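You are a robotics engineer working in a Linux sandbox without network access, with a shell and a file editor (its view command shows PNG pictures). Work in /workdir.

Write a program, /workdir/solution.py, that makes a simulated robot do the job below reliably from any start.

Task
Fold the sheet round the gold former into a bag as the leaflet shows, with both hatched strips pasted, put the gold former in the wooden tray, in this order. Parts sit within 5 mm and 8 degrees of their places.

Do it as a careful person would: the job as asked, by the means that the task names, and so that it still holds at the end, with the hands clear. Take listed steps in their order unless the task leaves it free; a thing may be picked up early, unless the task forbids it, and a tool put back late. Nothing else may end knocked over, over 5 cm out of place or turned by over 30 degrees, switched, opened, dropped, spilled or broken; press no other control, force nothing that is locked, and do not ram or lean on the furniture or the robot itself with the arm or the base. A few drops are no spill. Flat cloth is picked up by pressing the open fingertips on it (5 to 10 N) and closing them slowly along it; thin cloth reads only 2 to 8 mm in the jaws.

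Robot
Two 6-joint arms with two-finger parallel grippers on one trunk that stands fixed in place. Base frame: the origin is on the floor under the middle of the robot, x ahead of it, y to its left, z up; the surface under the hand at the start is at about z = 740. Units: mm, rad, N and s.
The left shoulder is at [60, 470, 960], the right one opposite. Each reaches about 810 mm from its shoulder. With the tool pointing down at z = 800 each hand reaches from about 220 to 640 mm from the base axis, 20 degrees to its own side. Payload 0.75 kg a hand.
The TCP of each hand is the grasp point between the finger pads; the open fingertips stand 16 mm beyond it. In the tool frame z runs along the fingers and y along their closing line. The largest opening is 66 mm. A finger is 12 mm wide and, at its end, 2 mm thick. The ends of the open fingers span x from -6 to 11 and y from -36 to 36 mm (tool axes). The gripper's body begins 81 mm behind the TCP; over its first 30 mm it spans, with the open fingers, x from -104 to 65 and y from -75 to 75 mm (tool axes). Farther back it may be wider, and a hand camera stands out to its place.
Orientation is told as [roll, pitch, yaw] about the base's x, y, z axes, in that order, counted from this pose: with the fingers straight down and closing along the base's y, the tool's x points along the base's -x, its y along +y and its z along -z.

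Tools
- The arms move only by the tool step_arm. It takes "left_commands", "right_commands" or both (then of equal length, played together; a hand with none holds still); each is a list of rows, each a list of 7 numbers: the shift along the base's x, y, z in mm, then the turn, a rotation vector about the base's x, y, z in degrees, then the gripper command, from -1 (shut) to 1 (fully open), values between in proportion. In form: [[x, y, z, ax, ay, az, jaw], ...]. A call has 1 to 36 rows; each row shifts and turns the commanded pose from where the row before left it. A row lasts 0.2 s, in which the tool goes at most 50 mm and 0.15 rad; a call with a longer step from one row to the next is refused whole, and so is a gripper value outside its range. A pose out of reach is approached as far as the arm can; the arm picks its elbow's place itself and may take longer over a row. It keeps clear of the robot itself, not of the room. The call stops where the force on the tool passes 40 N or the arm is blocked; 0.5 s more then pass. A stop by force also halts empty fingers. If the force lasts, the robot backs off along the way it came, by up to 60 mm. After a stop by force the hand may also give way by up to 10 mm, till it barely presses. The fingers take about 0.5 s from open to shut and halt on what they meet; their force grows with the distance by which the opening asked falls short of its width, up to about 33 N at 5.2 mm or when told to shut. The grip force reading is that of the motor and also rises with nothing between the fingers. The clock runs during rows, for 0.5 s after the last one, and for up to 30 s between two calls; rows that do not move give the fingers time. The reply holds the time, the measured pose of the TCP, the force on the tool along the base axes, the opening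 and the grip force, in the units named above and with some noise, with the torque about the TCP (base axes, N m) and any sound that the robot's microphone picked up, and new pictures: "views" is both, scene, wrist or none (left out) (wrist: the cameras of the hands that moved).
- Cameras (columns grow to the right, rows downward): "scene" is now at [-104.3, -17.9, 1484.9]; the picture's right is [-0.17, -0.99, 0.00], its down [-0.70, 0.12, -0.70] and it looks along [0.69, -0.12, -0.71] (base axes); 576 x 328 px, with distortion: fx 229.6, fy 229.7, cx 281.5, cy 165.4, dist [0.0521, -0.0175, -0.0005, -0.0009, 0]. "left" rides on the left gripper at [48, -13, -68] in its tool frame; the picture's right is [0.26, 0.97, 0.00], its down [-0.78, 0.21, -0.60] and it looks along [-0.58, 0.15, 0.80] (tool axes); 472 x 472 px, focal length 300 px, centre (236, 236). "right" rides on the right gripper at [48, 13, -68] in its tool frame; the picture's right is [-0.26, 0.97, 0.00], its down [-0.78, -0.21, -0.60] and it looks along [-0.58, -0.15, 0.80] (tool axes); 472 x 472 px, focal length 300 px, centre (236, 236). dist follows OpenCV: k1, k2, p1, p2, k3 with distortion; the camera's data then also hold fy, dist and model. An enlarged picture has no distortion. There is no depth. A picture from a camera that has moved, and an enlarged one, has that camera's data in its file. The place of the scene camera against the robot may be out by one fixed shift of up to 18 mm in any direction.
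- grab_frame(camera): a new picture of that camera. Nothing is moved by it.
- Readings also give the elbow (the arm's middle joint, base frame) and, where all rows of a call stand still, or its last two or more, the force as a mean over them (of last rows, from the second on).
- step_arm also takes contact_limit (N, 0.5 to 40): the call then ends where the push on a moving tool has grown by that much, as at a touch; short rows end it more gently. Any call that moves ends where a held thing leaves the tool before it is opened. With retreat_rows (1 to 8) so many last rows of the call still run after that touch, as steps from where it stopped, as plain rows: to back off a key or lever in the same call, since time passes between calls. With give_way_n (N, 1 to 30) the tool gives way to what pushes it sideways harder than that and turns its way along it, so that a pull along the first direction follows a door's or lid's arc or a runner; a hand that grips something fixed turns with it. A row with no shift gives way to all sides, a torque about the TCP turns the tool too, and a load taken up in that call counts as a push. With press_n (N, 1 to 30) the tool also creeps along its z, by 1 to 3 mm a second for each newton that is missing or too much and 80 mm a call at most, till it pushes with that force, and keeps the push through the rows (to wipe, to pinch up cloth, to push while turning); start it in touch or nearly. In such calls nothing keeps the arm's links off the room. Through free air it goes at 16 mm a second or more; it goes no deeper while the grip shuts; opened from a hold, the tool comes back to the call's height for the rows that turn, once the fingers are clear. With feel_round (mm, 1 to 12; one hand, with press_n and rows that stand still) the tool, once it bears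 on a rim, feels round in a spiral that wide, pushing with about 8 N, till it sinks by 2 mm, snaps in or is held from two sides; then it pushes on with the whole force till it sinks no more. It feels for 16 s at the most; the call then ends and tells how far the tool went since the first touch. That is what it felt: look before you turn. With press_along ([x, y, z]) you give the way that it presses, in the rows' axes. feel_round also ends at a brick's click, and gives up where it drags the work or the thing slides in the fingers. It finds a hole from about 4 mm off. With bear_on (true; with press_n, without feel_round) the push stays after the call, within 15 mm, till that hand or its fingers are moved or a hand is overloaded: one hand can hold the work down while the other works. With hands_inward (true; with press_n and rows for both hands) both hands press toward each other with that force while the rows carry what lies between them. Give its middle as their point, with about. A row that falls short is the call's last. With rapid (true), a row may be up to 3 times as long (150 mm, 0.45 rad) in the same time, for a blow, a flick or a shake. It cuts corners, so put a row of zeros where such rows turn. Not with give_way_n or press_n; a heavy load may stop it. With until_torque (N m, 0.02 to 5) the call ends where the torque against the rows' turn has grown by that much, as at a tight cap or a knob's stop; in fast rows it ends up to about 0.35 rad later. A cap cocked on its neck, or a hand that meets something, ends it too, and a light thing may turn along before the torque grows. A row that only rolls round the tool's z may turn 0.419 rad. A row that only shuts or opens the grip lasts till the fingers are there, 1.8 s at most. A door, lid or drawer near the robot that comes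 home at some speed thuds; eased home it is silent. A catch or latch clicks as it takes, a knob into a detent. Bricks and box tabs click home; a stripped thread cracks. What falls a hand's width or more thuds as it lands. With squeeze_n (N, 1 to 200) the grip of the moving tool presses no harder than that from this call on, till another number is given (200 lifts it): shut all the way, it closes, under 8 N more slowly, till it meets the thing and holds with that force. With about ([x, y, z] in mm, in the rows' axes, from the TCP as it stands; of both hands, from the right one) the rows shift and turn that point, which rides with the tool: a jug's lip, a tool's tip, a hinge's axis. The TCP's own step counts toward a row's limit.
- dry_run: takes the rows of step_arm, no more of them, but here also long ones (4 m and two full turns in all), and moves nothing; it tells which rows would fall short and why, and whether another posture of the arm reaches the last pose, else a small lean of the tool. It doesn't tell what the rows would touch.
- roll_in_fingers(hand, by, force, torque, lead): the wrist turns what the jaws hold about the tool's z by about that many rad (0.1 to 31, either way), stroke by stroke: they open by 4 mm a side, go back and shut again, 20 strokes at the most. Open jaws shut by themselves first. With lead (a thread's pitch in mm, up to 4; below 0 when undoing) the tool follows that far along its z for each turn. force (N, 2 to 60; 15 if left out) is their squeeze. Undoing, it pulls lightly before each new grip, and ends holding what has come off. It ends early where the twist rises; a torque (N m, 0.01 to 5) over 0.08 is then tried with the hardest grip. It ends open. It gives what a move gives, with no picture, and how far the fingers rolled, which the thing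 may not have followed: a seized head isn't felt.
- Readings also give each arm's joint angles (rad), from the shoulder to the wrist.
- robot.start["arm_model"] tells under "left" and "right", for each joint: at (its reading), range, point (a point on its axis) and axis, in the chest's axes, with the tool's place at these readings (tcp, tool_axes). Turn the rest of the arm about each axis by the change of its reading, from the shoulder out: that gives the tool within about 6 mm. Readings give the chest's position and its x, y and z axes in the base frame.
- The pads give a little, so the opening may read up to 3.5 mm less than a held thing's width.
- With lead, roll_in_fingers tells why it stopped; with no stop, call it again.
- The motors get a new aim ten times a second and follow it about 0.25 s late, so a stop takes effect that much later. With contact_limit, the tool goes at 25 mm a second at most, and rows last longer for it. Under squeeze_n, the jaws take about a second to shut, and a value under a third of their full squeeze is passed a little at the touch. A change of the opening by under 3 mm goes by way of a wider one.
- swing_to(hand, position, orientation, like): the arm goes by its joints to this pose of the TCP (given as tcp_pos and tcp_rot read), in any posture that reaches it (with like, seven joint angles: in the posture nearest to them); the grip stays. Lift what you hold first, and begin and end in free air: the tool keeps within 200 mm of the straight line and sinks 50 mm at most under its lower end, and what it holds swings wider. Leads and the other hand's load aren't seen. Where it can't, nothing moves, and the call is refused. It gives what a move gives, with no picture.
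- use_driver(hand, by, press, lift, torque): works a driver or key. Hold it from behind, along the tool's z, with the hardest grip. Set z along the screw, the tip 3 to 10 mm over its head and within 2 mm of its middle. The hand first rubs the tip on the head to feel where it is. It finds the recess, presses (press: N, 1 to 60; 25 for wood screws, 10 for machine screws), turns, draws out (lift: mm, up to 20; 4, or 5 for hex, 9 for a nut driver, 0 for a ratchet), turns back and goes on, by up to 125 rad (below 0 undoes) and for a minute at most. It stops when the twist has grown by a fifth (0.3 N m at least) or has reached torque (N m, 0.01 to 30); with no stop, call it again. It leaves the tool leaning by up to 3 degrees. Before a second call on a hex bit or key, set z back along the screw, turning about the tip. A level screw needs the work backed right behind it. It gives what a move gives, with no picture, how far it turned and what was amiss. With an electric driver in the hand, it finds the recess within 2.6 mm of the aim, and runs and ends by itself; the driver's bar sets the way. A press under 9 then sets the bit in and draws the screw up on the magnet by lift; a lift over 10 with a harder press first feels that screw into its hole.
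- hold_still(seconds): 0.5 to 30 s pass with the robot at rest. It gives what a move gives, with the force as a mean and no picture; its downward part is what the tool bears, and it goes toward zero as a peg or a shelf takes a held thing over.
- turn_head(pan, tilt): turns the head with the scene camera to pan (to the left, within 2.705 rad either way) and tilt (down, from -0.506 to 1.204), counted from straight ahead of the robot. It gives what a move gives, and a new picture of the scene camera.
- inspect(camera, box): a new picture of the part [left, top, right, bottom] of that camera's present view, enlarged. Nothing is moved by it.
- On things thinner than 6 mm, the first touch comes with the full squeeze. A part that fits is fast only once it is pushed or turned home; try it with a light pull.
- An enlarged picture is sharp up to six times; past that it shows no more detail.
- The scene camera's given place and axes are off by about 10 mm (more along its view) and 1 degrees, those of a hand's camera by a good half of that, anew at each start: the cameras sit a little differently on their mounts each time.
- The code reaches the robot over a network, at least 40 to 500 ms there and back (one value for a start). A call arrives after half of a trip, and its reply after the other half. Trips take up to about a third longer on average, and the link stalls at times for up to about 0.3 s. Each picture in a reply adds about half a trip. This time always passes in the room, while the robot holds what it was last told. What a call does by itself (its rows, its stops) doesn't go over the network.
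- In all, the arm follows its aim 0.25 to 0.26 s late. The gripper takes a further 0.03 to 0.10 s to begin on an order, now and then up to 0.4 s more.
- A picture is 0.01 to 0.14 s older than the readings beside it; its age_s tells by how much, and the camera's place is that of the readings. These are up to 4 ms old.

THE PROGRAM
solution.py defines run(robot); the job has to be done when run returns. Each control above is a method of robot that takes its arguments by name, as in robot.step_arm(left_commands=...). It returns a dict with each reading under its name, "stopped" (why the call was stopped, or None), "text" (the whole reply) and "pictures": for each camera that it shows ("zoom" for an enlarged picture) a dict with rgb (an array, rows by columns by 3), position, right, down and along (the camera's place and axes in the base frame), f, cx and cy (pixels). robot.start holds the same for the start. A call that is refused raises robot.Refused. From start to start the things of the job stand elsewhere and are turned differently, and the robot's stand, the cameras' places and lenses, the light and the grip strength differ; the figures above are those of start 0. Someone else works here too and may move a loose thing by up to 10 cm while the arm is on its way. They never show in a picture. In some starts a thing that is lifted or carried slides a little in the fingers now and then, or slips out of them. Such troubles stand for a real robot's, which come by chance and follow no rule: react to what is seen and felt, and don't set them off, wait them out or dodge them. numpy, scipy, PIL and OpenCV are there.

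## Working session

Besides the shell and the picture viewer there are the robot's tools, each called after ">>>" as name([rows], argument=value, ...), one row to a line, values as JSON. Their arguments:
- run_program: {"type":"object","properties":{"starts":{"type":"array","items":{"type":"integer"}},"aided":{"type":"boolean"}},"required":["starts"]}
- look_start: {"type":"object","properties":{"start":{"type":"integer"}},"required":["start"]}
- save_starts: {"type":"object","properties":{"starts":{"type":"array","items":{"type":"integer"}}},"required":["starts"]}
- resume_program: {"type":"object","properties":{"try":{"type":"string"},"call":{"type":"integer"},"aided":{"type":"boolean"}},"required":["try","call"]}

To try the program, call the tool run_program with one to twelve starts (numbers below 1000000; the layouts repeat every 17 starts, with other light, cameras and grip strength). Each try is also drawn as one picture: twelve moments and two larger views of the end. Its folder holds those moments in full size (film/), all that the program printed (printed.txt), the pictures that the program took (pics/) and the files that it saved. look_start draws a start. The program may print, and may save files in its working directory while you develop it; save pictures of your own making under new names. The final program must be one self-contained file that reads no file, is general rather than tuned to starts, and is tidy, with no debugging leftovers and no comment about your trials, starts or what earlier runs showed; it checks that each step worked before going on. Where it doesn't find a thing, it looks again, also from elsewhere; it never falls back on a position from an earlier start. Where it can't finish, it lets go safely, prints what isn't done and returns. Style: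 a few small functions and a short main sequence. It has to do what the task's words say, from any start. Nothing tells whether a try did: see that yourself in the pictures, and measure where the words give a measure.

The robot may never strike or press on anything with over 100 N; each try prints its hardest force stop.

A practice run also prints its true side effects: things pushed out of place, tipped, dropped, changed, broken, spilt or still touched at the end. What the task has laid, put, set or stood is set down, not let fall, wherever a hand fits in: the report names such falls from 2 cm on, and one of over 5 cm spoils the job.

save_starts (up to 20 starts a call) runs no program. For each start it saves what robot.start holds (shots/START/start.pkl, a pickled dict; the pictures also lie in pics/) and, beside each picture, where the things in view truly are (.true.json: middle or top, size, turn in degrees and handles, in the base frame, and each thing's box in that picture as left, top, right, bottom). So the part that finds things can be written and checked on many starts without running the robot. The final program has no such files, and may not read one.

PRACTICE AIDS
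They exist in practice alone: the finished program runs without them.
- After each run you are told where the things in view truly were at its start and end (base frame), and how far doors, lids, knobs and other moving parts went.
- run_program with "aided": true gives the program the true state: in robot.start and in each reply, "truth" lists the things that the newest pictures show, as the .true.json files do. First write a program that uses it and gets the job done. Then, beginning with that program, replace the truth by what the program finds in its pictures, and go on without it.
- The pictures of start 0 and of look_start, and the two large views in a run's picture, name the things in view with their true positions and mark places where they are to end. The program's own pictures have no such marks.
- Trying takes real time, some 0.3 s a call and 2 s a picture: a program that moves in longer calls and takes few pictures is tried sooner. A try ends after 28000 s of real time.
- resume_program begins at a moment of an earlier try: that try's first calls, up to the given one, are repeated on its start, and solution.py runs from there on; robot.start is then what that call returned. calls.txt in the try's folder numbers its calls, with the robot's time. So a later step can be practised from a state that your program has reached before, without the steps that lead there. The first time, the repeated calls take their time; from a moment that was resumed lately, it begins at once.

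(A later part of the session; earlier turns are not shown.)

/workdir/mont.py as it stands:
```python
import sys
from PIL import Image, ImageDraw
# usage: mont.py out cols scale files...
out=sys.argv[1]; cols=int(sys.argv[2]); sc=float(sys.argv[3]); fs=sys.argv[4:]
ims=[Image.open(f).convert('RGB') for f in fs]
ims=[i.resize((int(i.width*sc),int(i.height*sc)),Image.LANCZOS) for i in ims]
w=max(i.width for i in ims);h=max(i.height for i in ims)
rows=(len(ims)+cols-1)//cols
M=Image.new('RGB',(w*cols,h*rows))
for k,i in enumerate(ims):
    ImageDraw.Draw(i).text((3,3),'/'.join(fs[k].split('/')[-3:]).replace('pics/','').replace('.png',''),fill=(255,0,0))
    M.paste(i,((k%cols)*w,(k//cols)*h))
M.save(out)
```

View /workdir/runs/101_start234/film.png

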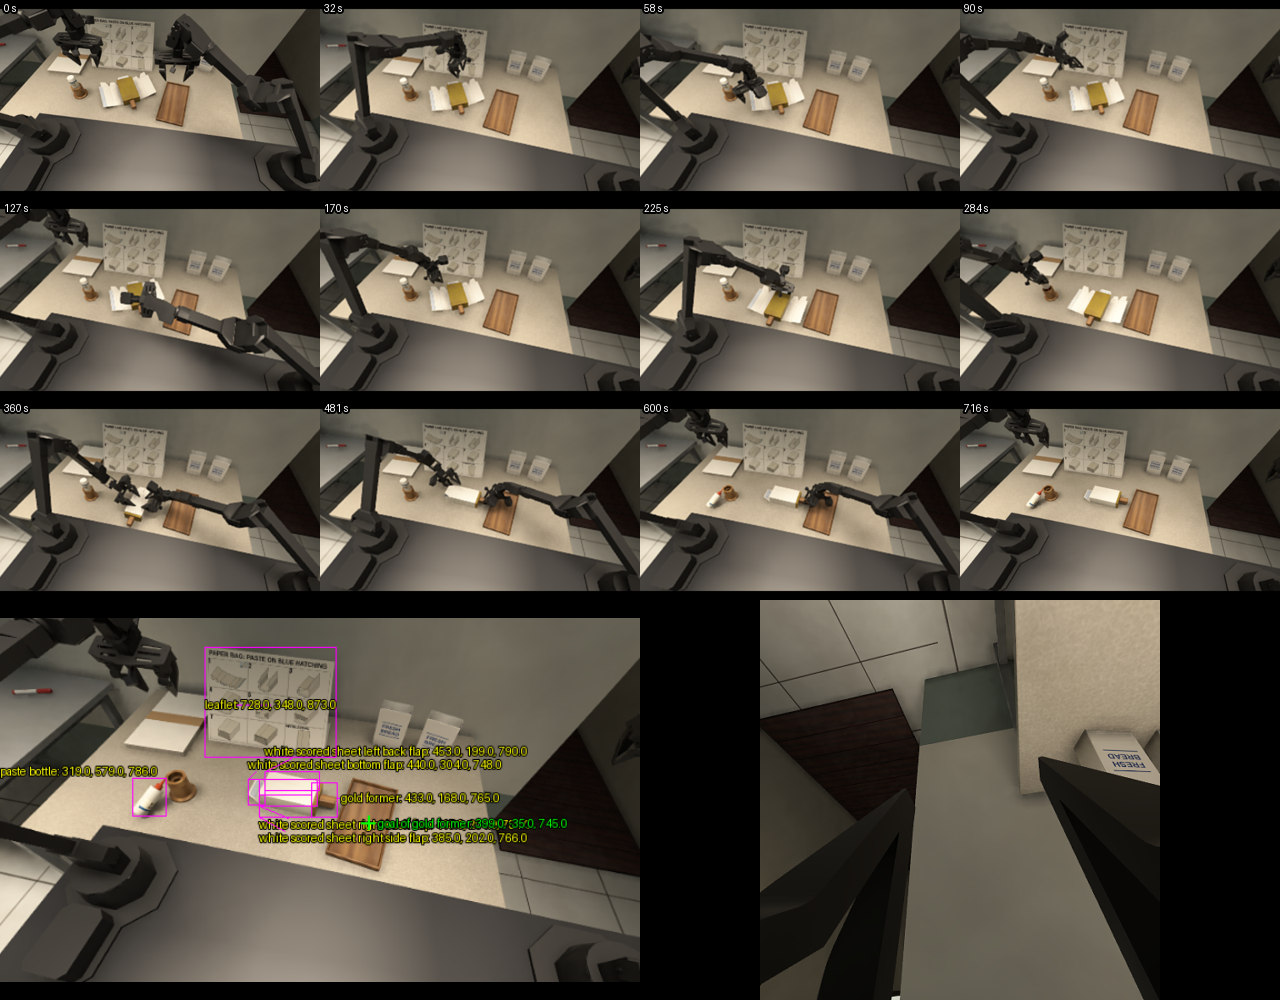

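```bash
cd /workdir && cat src/bottle.py && sed -n 185,225p runs/101_start234/calls.txt | cut -c1-260 && cat runs/101_start234/printed.txt
```

```text
# ---------------------------------------------------------------- the paste bottle

BOTTLE_RADIUS, BAND_TO_NOZZLE = 19.2, 101.0


def thickest_patch(mask):
    """Pixels (column, row) of the patch of a mask that has the largest solid core."""
    labels = cv2.connectedComponents(cv2.morphologyEx(mask.astype(np.uint8), cv2.MORPH_OPEN, np.ones((3, 3))))[1]
    core = labels[cv2.erode(mask.astype(np.uint8), np.ones((4, 4))) > 0]
    return np.argwhere(labels == (np.bincount(core).argmax() if len(core) else -1))[:, ::-1]


def sight_band(view, axis):
    """Middle of the bottle's blue band, by its width, and the bottle's direction, by its slant."""
    pixels = thickest_patch(view.blue)
    if len(pixels) < 150:
        raise Trouble('the paste bottle is not to be seen')
    rays = view.ray(pixels)
    for _ in range(4):
        ahead = unit(np.cross(np.cross(axis, rays.mean(0)), axis))
        aside = np.cross(axis, ahead)
        angle = np.arctan2(rays @ aside, rays @ ahead)
        middle, far = (angle.max() + angle.min()) / 2, BOTTLE_RADIUS / np.sin(np.ptp(angle) / 2)
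        centre = view.pos + far * (ahead * np.cos(middle) + aside * np.sin(middle))
        depth = np.sqrt(np.abs(BOTTLE_RADIUS ** 2 - (far * np.sin(angle - middle)) ** 2))
        reach = (far * np.cos(angle - middle) - depth) / np.hypot(rays @ aside, rays @ ahead)
        points = (view.pos + rays * reach[:, None] - centre)[depth > 7]
        terms = np.c_[np.ones(len(points)), points @ ahead, points @ aside]
        along, a, b = np.linalg.lstsq(terms, points @ axis, rcond=None)[0]
        centre, axis = centre + along * axis, unit(axis - a * ahead - b * aside)
    return centre, axis


def strip(state, name, along, across=0.0):
    """A point of a hatched strip in the sheet's axes: along and across run from -1 to 1."""
    along, across = np.asarray(along, float)[..., None], np.asarray(across, float)[..., None]
    if name == 'side':
        root, outward, _ = WORK.wing(state, -1)[1]
        return root + (50.6 + 8.1 * across) * outward + (2.7 + 69 * along) * U
    root, outward = WORK.bottom(state, 0), WORK.bottom(state, 1) - WORK.bottom(state, 0)
    return root + (31.4 + 9 * across) * outward + 26 * along * [0, 1, 0]


def bare_spots(bench, name):
    """The places at which a strip is bluer all the way across than the paper beside it: there no paste hides it."""
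    along, beside = (np.linspace(-0.88, 0.88, 16), -1.7) if name == 'side' else (np.linspace(-0.7, 0.7, 5), 1.45)
    view = bench.eye.look(bench.at(*strip(bench.work, name, 0)), 400)
    fit = Fit(view, WORK, bench.work, 0, 0.001, 2).refine((6, 3))
    nearby = along[:, None, None] + np.linspace(-1, 1, 15) / len(along)
    points = strip(bench.work, name, nearby, np.r_[beside, np.linspace(-0.7, 0.7, 15)][:, None])
    pixels = view.project(WORK.place(bench.work, points), *fit.camera())
    yellow, seen = view.sample(view.yellow, pixels).mean(2), view.sample(view.dark, pixels).mean((1, 2)) < 0.1
    blue = yellow[:, :1] - yellow[:, 1:]
    print('   blue', (100 * blue.min(1)).round(), (100 * blue.max(1)).round(), seen * 1); show(fit, 'paste')  # DBG
    return along[seen & (blue.min(1) > 0.35 * np.median(blue.max(1)) + 0.003)]


class Bottle:
    """The paste bottle in the left hand, from its holder and back."""
    GRIP_LEVEL, BAND_LEVEL, REST_LEVEL, CARRY_LEVEL, LEAN = TABLE + 104, TABLE + 114, TABLE + 18, TABLE + 95, 30
    ASIDE = (-40, -20, -60, -5)  # headings off the arm's plane, which keep the wrist from going straight
    NOZZLE = (GRIP_LEVEL - REST_LEVEL) * -Z @ hand(0, LEAN)

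    def __init__(self, bench):
        self.bench, self.arm = bench, bench.left
        self.home = self.heading = self.nozzle = self.axis = None

    def take(self):
        bench, arm = self.bench, self.arm
        place = np.r_[bench.room.holder[:2], self.GRIP_LEVEL]
        turns = hand(arm.bearing(place) + self.ASIDE, self.LEAN)
        ways = [Way(place - [[55], [0]] * r[:, 2], np.array([r, r]), OPEN, TCP) for r in turns]
        r = turns[bench.approach(arm, ways, bends=(1,))]
        view = bench.hand_view(arm)
        band = view.on_level(view.project(sight_band(view, -Z)[0]), self.BAND_LEVEL)
        print('   band', band)  # DBG
        if np.linalg.norm(band[:2] - place[:2]) > 36:
            raise Trouble('the paste bottle is not in its holder')
        bench.move(arm, (np.r_[band[:2], self.GRIP_LEVEL], r), point=TCP, within=2)
        bench.grip(arm, 0)
        self.heading, self.nozzle, self.axis = self.facing(), self.NOZZLE, unit(self.NOZZLE)
        self.watch()
        if np.linalg.norm((self.standing() - bench.room.seat)[:2]) > 9:
            bench.room.seat = self.standing()
        self.home = bench.room.seat

    def standing(self):
        """Where the bottle's shoulder is, seen from above, and the level of its nozzle."""
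        shoulder, nozzle = carried(self.arm.pose(point=TCP), np.array([self.nozzle - 32 * self.axis, self.nozzle]))
        return np.r_[shoulder[:2], nozzle[2]]

    def watch(self):
        """Looks how the bottle lies in the fingers now. Returns how far (mm) its nozzle has slid."""
        band, axis = sight_band(self.bench.hand_view(self.arm, on_tool=True), self.axis)
        if self.arm.width < 25 or np.linalg.norm(np.cross(band, axis)) > 20:
            raise Trouble('the paste bottle is not in the hand')
        before, self.nozzle, self.axis = self.nozzle, band + BAND_TO_NOZZLE * axis, axis
        t = self.bench.robot.truth.get('paste bottle'); print('   nozzle', self.nozzle, self.axis * 57, self.standing(), t['centre'] if t else '')  # DBG
        return np.linalg.norm(self.nozzle - before)

    def carry(self, *places, heading, **options):
        """Takes the nozzle through places with the bottle upright."""
        self.bench.move(self.arm, *[(p, upright(heading, self.axis)) for p in places], point=self.nozzle, **options)

    def facing(self):
        ahead = self.arm.pose()[1][:, 2]
        return np.degrees(np.arctan2(ahead[1], ahead[0]))

    def lift(self):
        for _ in range(3):
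            place = self.arm.pose(point=self.nozzle)[0]
            if place[2] < self.CARRY_LEVEL - 9:
                self.carry(np.r_[place[:2], self.CARRY_LEVEL], heading=self.facing(), free=False)
                self.watch()

    def fly(self, place, heading):
        self.lift()
        self.carry(np.r_[place[:2], self.CARRY_LEVEL], heading=heading, step=16)
        self.watch()

    def hover(self, place, heading):
        for _ in range(3):
            self.carry(place, heading=heading, within=1.5)
            if self.watch() < 2.5:
                break

    def draw(self, ends):
        rooms = np.minimum(line_rooms(self.bench, ends, self.nozzle, self.axis), 22)
        heading = self.arm.bearing(ends.mean(0)) + self.ASIDE[rooms.argmax()]
        self.fly(ends[0], heading)
        self.bench.confirm(WORK, self.bench.work, within=10 if self.bench.brace else 5)
        self.hover(ends[0] + 15 * Z, heading)
        self.carry(*ends, ends[1] + 15 * Z, heading=heading, step=4, free=False)
        self.fly(self.home, self.heading)

    def lower(self, seat):
        """Takes the bottle down to a seat, in stages that end just past the holder's rim and past the ring in there.

        What the arm misses by above the rim is made up for. Tells whether the bottle went all the way.
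        """
        lead = np.zeros(3)
        self.carry(seat + 44 * Z, heading=self.heading, free=False)
        for height, slack in ((34, 7), (24, 7), (13.5, 2.4), (6.5, 2.4), (1, 5)):
            with suppress(Trouble):
                self.carry(seat + height * Z + lead, heading=self.heading, step=4.5, free=False)
            self.watch()
            miss = self.standing() - seat - height * Z
            print('    stage', height, miss, lead, seat - self.home)  # DBG
            if miss[2] > slack:
                return False
            lead -= 0.7 * miss * (height > 20)
        return True

    def put_back(self):
        """Lowers the bottle into its holder. Each place where it sticks makes others likelier to be the middle."""
        bench, arm = self.bench, self.arm
        self.watch()
        if np.linalg.norm((self.standing() - self.home)[:2]) > 15:
            self.fly(self.home, self.heading)
        self.hover(self.home + 62 * Z, self.heading)
        seats = self.home + box(np.linspace(-6, 6, 25), np.linspace(-6, 6, 25), (0,))
        odds = np.exp(-((seats - self.home) ** 2).sum(1) / 10)
        for _ in range(12):
            if self.lower(seats[(goes_in(seats, seats) @ odds).argmax()]):
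                break
            odds *= 1 - goes_in([self.standing()], seats)[0]
        bench.grip(arm, OPEN)
        p, r = arm.pose()
        bench.move(arm, (p + 70 * Z - 20 * r[:, 2], r), step=14)
        print('   back', bench.robot.grab_frame(camera='left') and bench.robot.truth.get('paste bottle'))  # DBG


def goes_in(places, middles):
    """The chance that the bottle, at each of some places, goes into a holder at each of some middles."""
    return np.interp(cdist(np.array(places)[:, :2], middles[:, :2]), (1.5, 3.5), (0.85, 0))


def upright(heading, axis):
    """The hand's orientation in which a bottle that lies along this axis of the tool hangs straight down."""
    return hand(heading, np.degrees(np.arctan2(axis[0], axis[2])))


def line_rooms(bench, ends, nozzle=Bottle.NOZZLE, axis=Bottle.NOZZLE):
    """The room for bringing the nozzle down, drawing it between two ends and lifting it, for each heading."""
    bearing, above = bench.left.bearing(ends.mean(-2, keepdims=True)), ends * [1, 1, 0] + Bottle.CARRY_LEVEL * Z
    places = np.concatenate([above[..., :1, :], ends, above[..., 1:, :]], -2)
    ways = [Way(places, upright(bearing + aside, axis), 2 * BOTTLE_RADIUS, nozzle) for aside in Bottle.ASIDE]
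    return np.array([bench.room.rate(bench.left, way, 1)[..., -1] for way in ways])


def paste_room(bench, name, stations):
    """Some room is kept in hand for the way in which the bottle will come to lie in the fingers."""
    return line_rooms(bench, carried(frame(stations), strip(FLAT, name, (-1, 1)))).max(0) - 8


def paste(bench, name):
    """Draws paste along a strip, and again a little lower and to one side wherever none has been laid."""
    bottle, bare = Bottle(bench), np.array([-1.0, 1.0])
    bench.find_holder()
    bottle.take()
    try:
        bottle.lift()
        if np.linalg.norm(bottle.nozzle - Bottle.NOZZLE) > 22:
            raise Trouble('the paste bottle has slid in the fingers')
        for depth, across in zip((1, 3, 5), (0, 0.55, -0.55) if name == 'side' else (0.2, -0.35, 0.65)):
            span = np.clip([bare.max() + 0.3, bare.min() - 0.4], -1.04 if name == 'side' else -1.12, 1)
            bottle.draw(WORK.place(bench.work, strip(bench.work, name, span, across) - depth * Z))
            bare = bare_spots(bench, name)
            if not len(bare):
                break
    finally:
        bottle.put_back()
    if len(bare) > 2:
        raise Trouble(f'the {name} strip takes no paste')
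185 514.0 s step_arm
186 516.1 s step_arm
187 519.2 s step_arm
188 519.4 s grab_frame
189 522.8 s step_arm
190 525.1 s step_arm
191 526.7 s step_arm
192 528.0 s step_arm
193 530.0 s step_arm
194 533.1 s step_arm
195 533.2 s grab_frame
196 538.9 s step_arm
197 543.9 s step_arm
198 544.1 s inspect
199 544.3 s inspect
200 549.9 s step_arm
201 550.0 s grab_frame
202 553.0 s step_arm
203 554.5 s step_arm
204 556.6 s step_arm
205 556.8 s grab_frame
206 560.2 s step_arm
207 560.3 s grab_frame
208 560.5 s grab_frame
209 562.1 s step_arm
210 563.9 s step_arm
211 568.8 s step_arm
212 570.2 s step_arm
213 572.1 s step_arm
214 576.9 s step_arm
215 581.1 s step_arm
216 581.2 s inspect
217 581.6 s inspect
218 581.9 s inspect
219 582.2 s inspect
220 593.3 s step_arm
221 593.5 s inspect
222 596.2 s step_arm
223 598.1 s step_arm
224 599.5 s step_arm
225 599.7 s inspect
Trouble while pasting and closing the bottom: the paste bottle is not in the hand
Trouble while pasting and closing the bottom: the paste bottle is not to be seen
Trouble while pasting and closing the bottom: the paste bottle is not to be seen
Trouble while pasting and closing the bottom: the paste bottle is not to be seen
Not done: pasting and closing the bottom, taking the bag off the former, putting the former in the tray
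```

```bash
cd /workdir && ls runs/101_start234/pics | grep png | tr '\n' ' ' && cat src/main.py
```

```text
000_left.png 000_right.png 000_scene.png 003_scene.png 004_zoom.png 005_zoom.png 006_zoom.png 007_zoom.png 008_zoom.png 009_zoom.png 010_left.png 012_left.png 014_left.png 015_left.png 017_left.png 019_left.png 021_left.png 023_left.png 025_left.png 027_left.png 029_left.png 031_left.png 033_left.png 035_left.png 037_left.png 040_zoom.png 041_zoom.png 042_zoom.png 043_right.png 045_right.png 046_right.png 048_right.png 049_right.png 051_right.png 052_right.png 055_zoom.png 059_zoom.png 060_zoom.png 061_zoom.png 062_zoom.png 063_zoom.png 064_zoom.png 067_zoom.png 073_zoom.png 074_zoom.png 075_zoom.png 078_zoom.png 084_zoom.png 085_zoom.png 086_zoom.png 088_zoom.png 094_zoom.png 095_zoom.png 096_zoom.png 097_zoom.png 098_zoom.png 101_left.png 104_left.png 106_left.png 108_left.png 109_zoom.png 114_left.png 119_left.png 121_left.png 122_zoom.png 123_left.png 126_left.png 130_left.png 132_left.png 134_left.png 136_left.png 138_left.png 144_zoom.png 150_zoom.png 154_zoom.png 167_zoom.png 170_zoom.png 171_zoom.png 172_zoom.png 173_zoom.png 175_zoom.png 181_zoom.png 182_zoom.png 183_zoom.png 185_zoom.png 192_zoom.png 193_zoom.png 194_zoom.png 196_zoom.png 210_left.png 217_left.png 226_left.png 233_left.png 237_zoom.png 238_zoom.png 240_left.png 244_left.png 246_left.png 247_left.png 256_zoom.png 257_zoom.png 258_zoom.png 259_zoom.png 261_zoom.png 266_zoom.png 267_zoom.png 269_left.png 276_zoom.png 277_zoom.png 278_zoom.png 279_zoom.png 282_zoom.png 288_zoom.png 289_zoom.png 291_left.png 298_zoom.png 299_zoom.png 300_zoom.png 301_zoom.png 303_zoom.png 307_zoom.png 308_zoom.png 310_left.png 

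# ---------------------------------------------------------------- the job

def look_round(bench):
    bench.survey = Survey(bench.rig, bench.eye)
    bench.find_holder()
    bench.find_tray()


def gauge(bench):
    bench.calibrate(bench.left, 9)
    bench.calibrate(bench.right, 7)
    bench.room.back = max(bench.room.back, WORK.corners(bench.work)[:, 0].max())


def lay_out_sheet(bench):
    bench.find_holder()
    bench.find_tray()
    bench.find_work()
    arrange(bench, SHEET_PUSHES, tube_needs(bench), np.r_[-30:31:10, 150:211:10])


def hold_tube(bench):
    """Turns the tube's end to the left hand and takes the handle. A bag that is partly off is taken as it lies."""
    bench.find_tray()
    if np.degrees(bench.work[BOTTOM]) > PRESSES[BOTTOM][1]:
        view, models = bench.eye.look(bench.at(0, 0, 0), 700), map(wrapped_former, np.linspace(81.5, -77, 21))
        model = max(models, key=lambda m: locate(view, m, bench.work[YAW] + ALL_YAWS[30:43])[0])
        bench.work[:3] = bench.search('former', model, bench.work[:3]).state
    else:
        model = bench.find_work().model
        arrange(bench, TUBE_PUSHES, end_needs(bench), np.r_[-118:-55:8])
    bench.brace = Brace(bench, model)


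def let_go(bench):
    """Ends all pushes, opens a hand that holds something, and takes both hands up and away."""
    for arm in bench.arms:
        for _ in range(2):
            with suppress(Trouble, bench.robot.Refused):
                arm.push = np.zeros(3)
                bench.rig.play({arm: [arm.q]}, free=False)
                if arm.width > arm.jaw + 10:
                    bench.grip(arm, min(arm.width + 24, OPEN))
                bench.park(arm)
                break


def carry_out(bench, prepare, steps):
    """Does some steps in their order, preparing anew after any trouble. Returns the names of those left undone."""
    left = list(steps)
    for _ in range(4):
        try:
            prepare(bench)
            tell(bench, '== ' + prepare.__name__); keep(bench, prepare.__name__)  # DBG
            while left:
                steps[left[0]](bench)
                tell(bench, '== ' + left[0]); keep(bench, left[0])  # DBG
                del left[0]
            break
        except (Trouble, bench.robot.Refused) as trouble:
            print(f'Trouble while {left[0]}: {trouble}')
            print(traceback.format_exc()[-700:]); tell(bench, 'TROUBLE')  # DBG
        finally:
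            let_go(bench)
    return left


STAGES = ((look_round, {'gauging arms and cameras': gauge}),
          (lay_out_sheet, {'pasting the side strip': partial(paste, name='side'),
                           'raising the sides': raise_wings,
                           'closing the back seam': fold_tube}),
          (hold_tube, {'folding tucks and points': partial(fold_flaps, flaps=[L_TUCK, R_TUCK, L_POINT, R_POINT]),
                       'pasting and closing the bottom': close_bottom,
                       'taking the bag off the former': push_bag_off}),
          (Bench.find_tray, {'putting the former in the tray': put_former_in_tray}))


def run(robot):
    bench = Bench(robot)
    for k, (prepare, steps) in enumerate(STAGES):
        undone = carry_out(bench, prepare, steps)
        if undone:
            print('Not done:', ', '.join(undone + [name for _, later in STAGES[k + 1:] for name in later]))
            return
    print('The bag is folded and pasted, and the former lies in the tray.')
```

```bash
cd /workdir && P=runs/101_start234/pics; python mont.py /tmp/m.png 3 0.9 $P/240_left.png $P/244_left.png $P/246_left.png $P/104_left.png $P/106_left.png $P/269_left.png; for n in 244 246 247 104 106 108; do echo $n; cut -c1-600 $P/${n}_left.json | tr -d '\n ' ; echo; done
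```

```text
244
{"position":[317.5,548.6,879.8],"right":[0.2869,0.9477,-0.1397],"down":[0.4289,0.0033,0.9033],"along":[0.8565,-0.3191,-0.4055],"f":299.6,"cx":236.0,"cy":236.0,"age_s":0.045}
246
{"position":[314.1,550.9,950.3],"right":[0.2895,0.9455,-0.149],"down":[0.4096,0.0183,0.9121],"along":[0.8651,-0.3251,-0.382],"f":299.6,"cx":236.0,"cy":236.0,"age_s":0.045}
247
{"position":[314.1,550.9,950.4],"right":[0.2895,0.9455,-0.149],"down":[0.4094,0.0184,0.9122],"along":[0.8652,-0.3251,-0.3818],"f":299.6,"cx":236.0,"cy":236.0,"age_s":0.028}
104
{"position":[317.1,548.9,878.6],"right":[0.2924,0.9451,-0.1457],"down":[0.4351,0.0042,0.9003],"along":[0.8516,-0.3267,-0.4101],"f":299.6,"cx":236.0,"cy":236.0,"age_s":0.027}
106
{"position":[314.7,550.0,950.6],"right":[0.2979,0.9428,-0.1499],"down":[0.4257,0.0094,0.9048],"along":[0.8545,-0.3333,-0.3985],"f":299.6,"cx":236.0,"cy":236.0,"age_s":0.018}
108
{"position":[265.0,424.8,949.6],"right":[0.7017,0.6972,-0.1467],"down":[0.3723,-0.1834,0.9098],"along":[0.6075,-0.6931,-0.3883],"f":299.6,"cx":236.0,"cy":236.0,"age_s":0.028}
```

View /tmp/m.png

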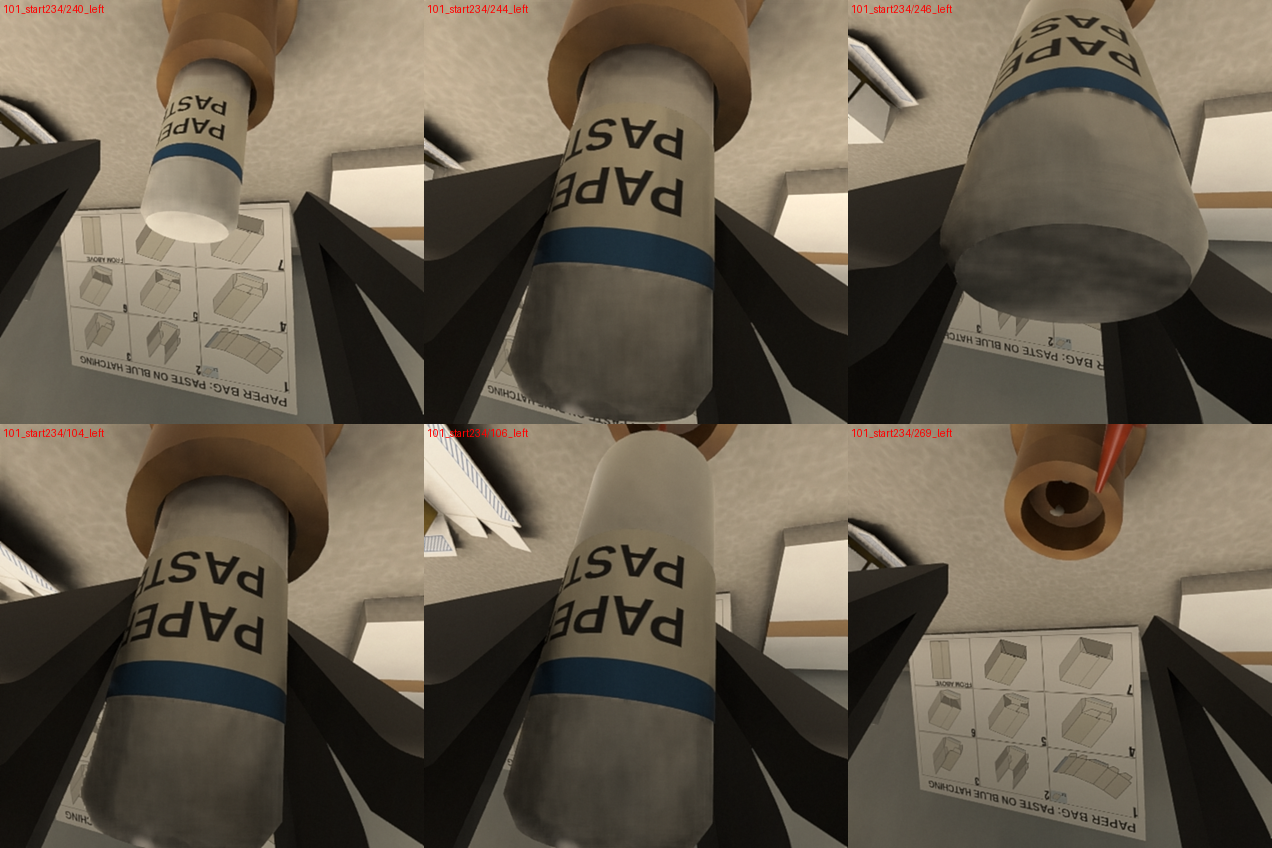

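```bash
cd /workdir && cat lib.py && grep -n "def hand_view" -A22 src/bench.py && cat src/base.py
```

```text
import time,sys,json,glob
for f in 'base arm vision survey room bench push bottle tube end main dbg'.split(): exec(open(f'/workdir/src/{f}.py').read())
class Fk: start={}; Refused=0
def pic(p):
    p=p.replace('.png',''); d=json.load(open(p+'.json')); d['rgb']=cv2.imread(p+'.png')[...,::-1].copy(); return d
def load(p,b=None,bend=1):
    if p.endswith('npz'):
        d=dict(np.load(p)); v=View(d); v.state=d['state']; return v
    v=View(pic(p))
    if b is None: return v
    if 'zoom' in p: v.pos,v.axes=b.eye.camera(None,b.eye.errors); return v
    A=b.left if 'left' in p else b.right; r=v.axes@A.mount[1].T; q=inverse(A.side,v.pos-r@A.mount[0],r,bend); v.pos,v.axes=A.camera(q,A.errors); return v
def masks(v):
    o=v.rgb.copy(); o[v.gold]=255,255,0; o[v.wood]=255,0,0; o[v.dark]=0,0,120; return o
97:    def hand_view(self, arm, on_tool=False):
98-        """A new picture of a hand's camera, placed in the base frame or in the tool's axes."""
99-        view = View(self.robot.grab_frame(camera=arm.side)['pictures'][arm.side])
100-        view.pos, view.axes = arm.camera(None if on_tool else arm.q, arm.errors)
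101-        return view
102-
103-    def lookouts(self, state):
104-        """Views of a thing's last place and of the whole table by the scene camera, then by each hand that is free."""
105-        if state[X] > 0:
106-            yield self.eye.look(frame(state)[0], 700), None
107-        for width in (1350, 900):
108-            yield self.eye.look(np.array([410, 90, TABLE]), width), None
109-        for arm in self.arms:
110-            for turn in (0.3, 0.9) if arm.jaw or arm.width < 10 else ():
111-                self.travel(arm, np.array([turn, 0, 1.45, 0, 2, 0]))
112-                view = self.hand_view(arm)
113-                self.park(arm)
114-                yield view, arm
115-
116-    def search(self, name, model, state, yaws=ALL_YAWS, width=560, rough=None):
117-        """Finds a thing anywhere on the table, by a rough model first if one is given. Returns the fit."""
118-        spread = np.r_[PLACE * [1, 1, len(yaws) > 1], np.zeros(len(state) - 3)]
119-        for view, arm in self.lookouts(state):
from contextlib import suppress
from functools import partial
from itertools import product

import cv2
import numpy as np
from scipy.spatial import cKDTree
from scipy.spatial.distance import cdist
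from scipy.spatial.transform import Rotation

TABLE = 740.0
SHOULDER = {'left': np.array([60.0, 470.0, 960.0]), 'right': np.array([60.0, -470.0, 960.0])}
SENSE = {'left': -1.0, 'right': 1.0}
UPPER, UPPER_BEND, FORE, HAND = 305.9, 0.196, 300.0, 200.0
LIMITS = np.array([[-3.054, 3.054], [-1.815, 1.221], [0.035, 3.106], [-3.054, 3.054], [-1.832, 2.199], [-3.054, 3.054]])
DOWN = np.diag([-1.0, 1.0, -1.0])
FLANGE = np.array([[0.0, 0, 1], [0, 1, 0], [-1, 0, 0]])
U, Z = np.array([1.0, 0.0, 0.0]), np.array([0.0, 0.0, 1.0])


class Trouble(Exception):
    """A step that could not be done."""


# ---------------------------------------------------------------- kinematics, for one pose or for arrays of them

def rot(v):
    return Rotation.from_rotvec(v).as_matrix()


def rotvec(m):
    return Rotation.from_matrix(m).as_rotvec()


def about(axis, angle):
    m, i, j = np.zeros(np.shape(angle) + (3, 3)), (axis + 1) % 3, (axis + 2) % 3
    m[..., axis, axis], m[..., j, i], m[..., i, j] = 1, np.sin(angle), -np.sin(angle)
    m[..., i, i] = m[..., j, j] = np.cos(angle)
    return m


rx, ry, rz = (partial(about, axis) for axis in range(3))


def unit(v):
    v = np.asarray(v, float)
    return v / np.linalg.norm(v)


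def wrap(a):
    return (a + np.pi) % (2 * np.pi) - np.pi


def links(side, q):
    """Elbow, wrist, and the axes of the arm's plane, of the rolled forearm and of the tool."""
    s, q = SENSE[side], np.moveaxis(q, -1, 0)
    plane = rz(s * q[0])
    elbow = SHOULDER[side] + UPPER * (plane @ ry(q[1] + UPPER_BEND))[..., 2]
    forearm = plane @ ry(q[1] + q[2] - np.pi / 2) @ rx(s * q[3])
    return elbow, elbow + FORE * forearm[..., 0], plane, forearm, forearm @ ry(q[4]) @ rx(s * q[5]) @ FLANGE


def forward(side, q):
    _, wrist, _, _, r = links(side, q)
    return wrist + HAND * r[..., 2], r


def joint_axes(side, q):
    """A point on each joint's axis (the last one is the TCP), and the axes."""
    s, (elbow, wrist, plane, forearm, r) = SENSE[side], links(side, q)
    shoulder = np.broadcast_to(SHOULDER[side], elbow.shape)
    return (np.stack([shoulder, shoulder, elbow, wrist, wrist, wrist + HAND * r[..., 2]], -2),
            np.stack([s * plane[..., 2], plane[..., 1], plane[..., 1], s * forearm[..., 0], forearm[..., 1],
                      s * r[..., 2]], -2))


def inverse(side, p, r, bend=1.0):
    """Joint angles for a tool pose, with the wrist bent one way (1) or the other (-1); NaN if it is too far."""
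    s, w = SENSE[side], p - HAND * r[..., 2] - SHOULDER[side]
    d = np.linalg.norm(w, axis=-1)
    d = np.where((d > 50) & (d < UPPER + FORE - 1), d, np.nan)
    bearing, rise = np.arctan2(w[..., 1], w[..., 0]), np.arcsin(w[..., 2] / d)
    lean = np.pi / 2 - rise - np.arccos((UPPER ** 2 + d * d - FORE ** 2) / (2 * UPPER * d))
    dip = np.arccos((FORE ** 2 + d * d - UPPER ** 2) / (2 * FORE * d)) - rise
    m = np.moveaxis(np.swapaxes(rz(bearing) @ ry(dip), -1, -2) @ r @ FLANGE.T, (-2, -1), (0, 1))
    return np.stack([s * bearing, lean - UPPER_BEND, dip + np.pi / 2 - lean + UPPER_BEND,
                     s * np.arctan2(bend * m[1, 0], -bend * m[2, 0]), bend * np.arccos(np.clip(m[0, 0], -1, 1)),
                     s * np.arctan2(bend * m[0, 1], bend * m[0, 2])], -1)


def gravity(side, q):
    """The torque (N m) that the arm's own weight puts on each joint."""
    at, axes = joint_axes(side, q)
    torque = np.zeros(np.shape(q))
    for n, mass, share in ((2, 0.79, 0.7), (3, 0.73, 0.63), (5, 0.72, 0.48)):
        lever = (1 - share) * at[..., n - 1:n, :] + share * at[..., n:n + 1, :] - at[..., :n, :]
        torque[..., :n] += mass * 9.81e-3 * (lever[..., 0] * axes[..., :n, 1] - lever[..., 1] * axes[..., :n, 0])
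    return torque


def leeway(q):
    """How far (rad) a posture is from the joints' ends, from a straight elbow and from a straight wrist."""
    ends = np.minimum(q - LIMITS[:, 0], LIMITS[:, 1] - q).min(-1)
    return np.nan_to_num(np.min([ends, q[..., 2] - 0.36, np.abs(q[..., 4]) - 0.14], 0) - 0.03, nan=-1)


def read_pose(reply, side):
    return (np.array(reply[side + '_tcp_pos'], float),
            Rotation.from_euler('xyz', reply[side + '_tcp_rot']).as_matrix() @ DOWN)


def read_joints(reply, side):
    return np.delete(np.array(reply[side + '_joint angles'], float), 2)
```

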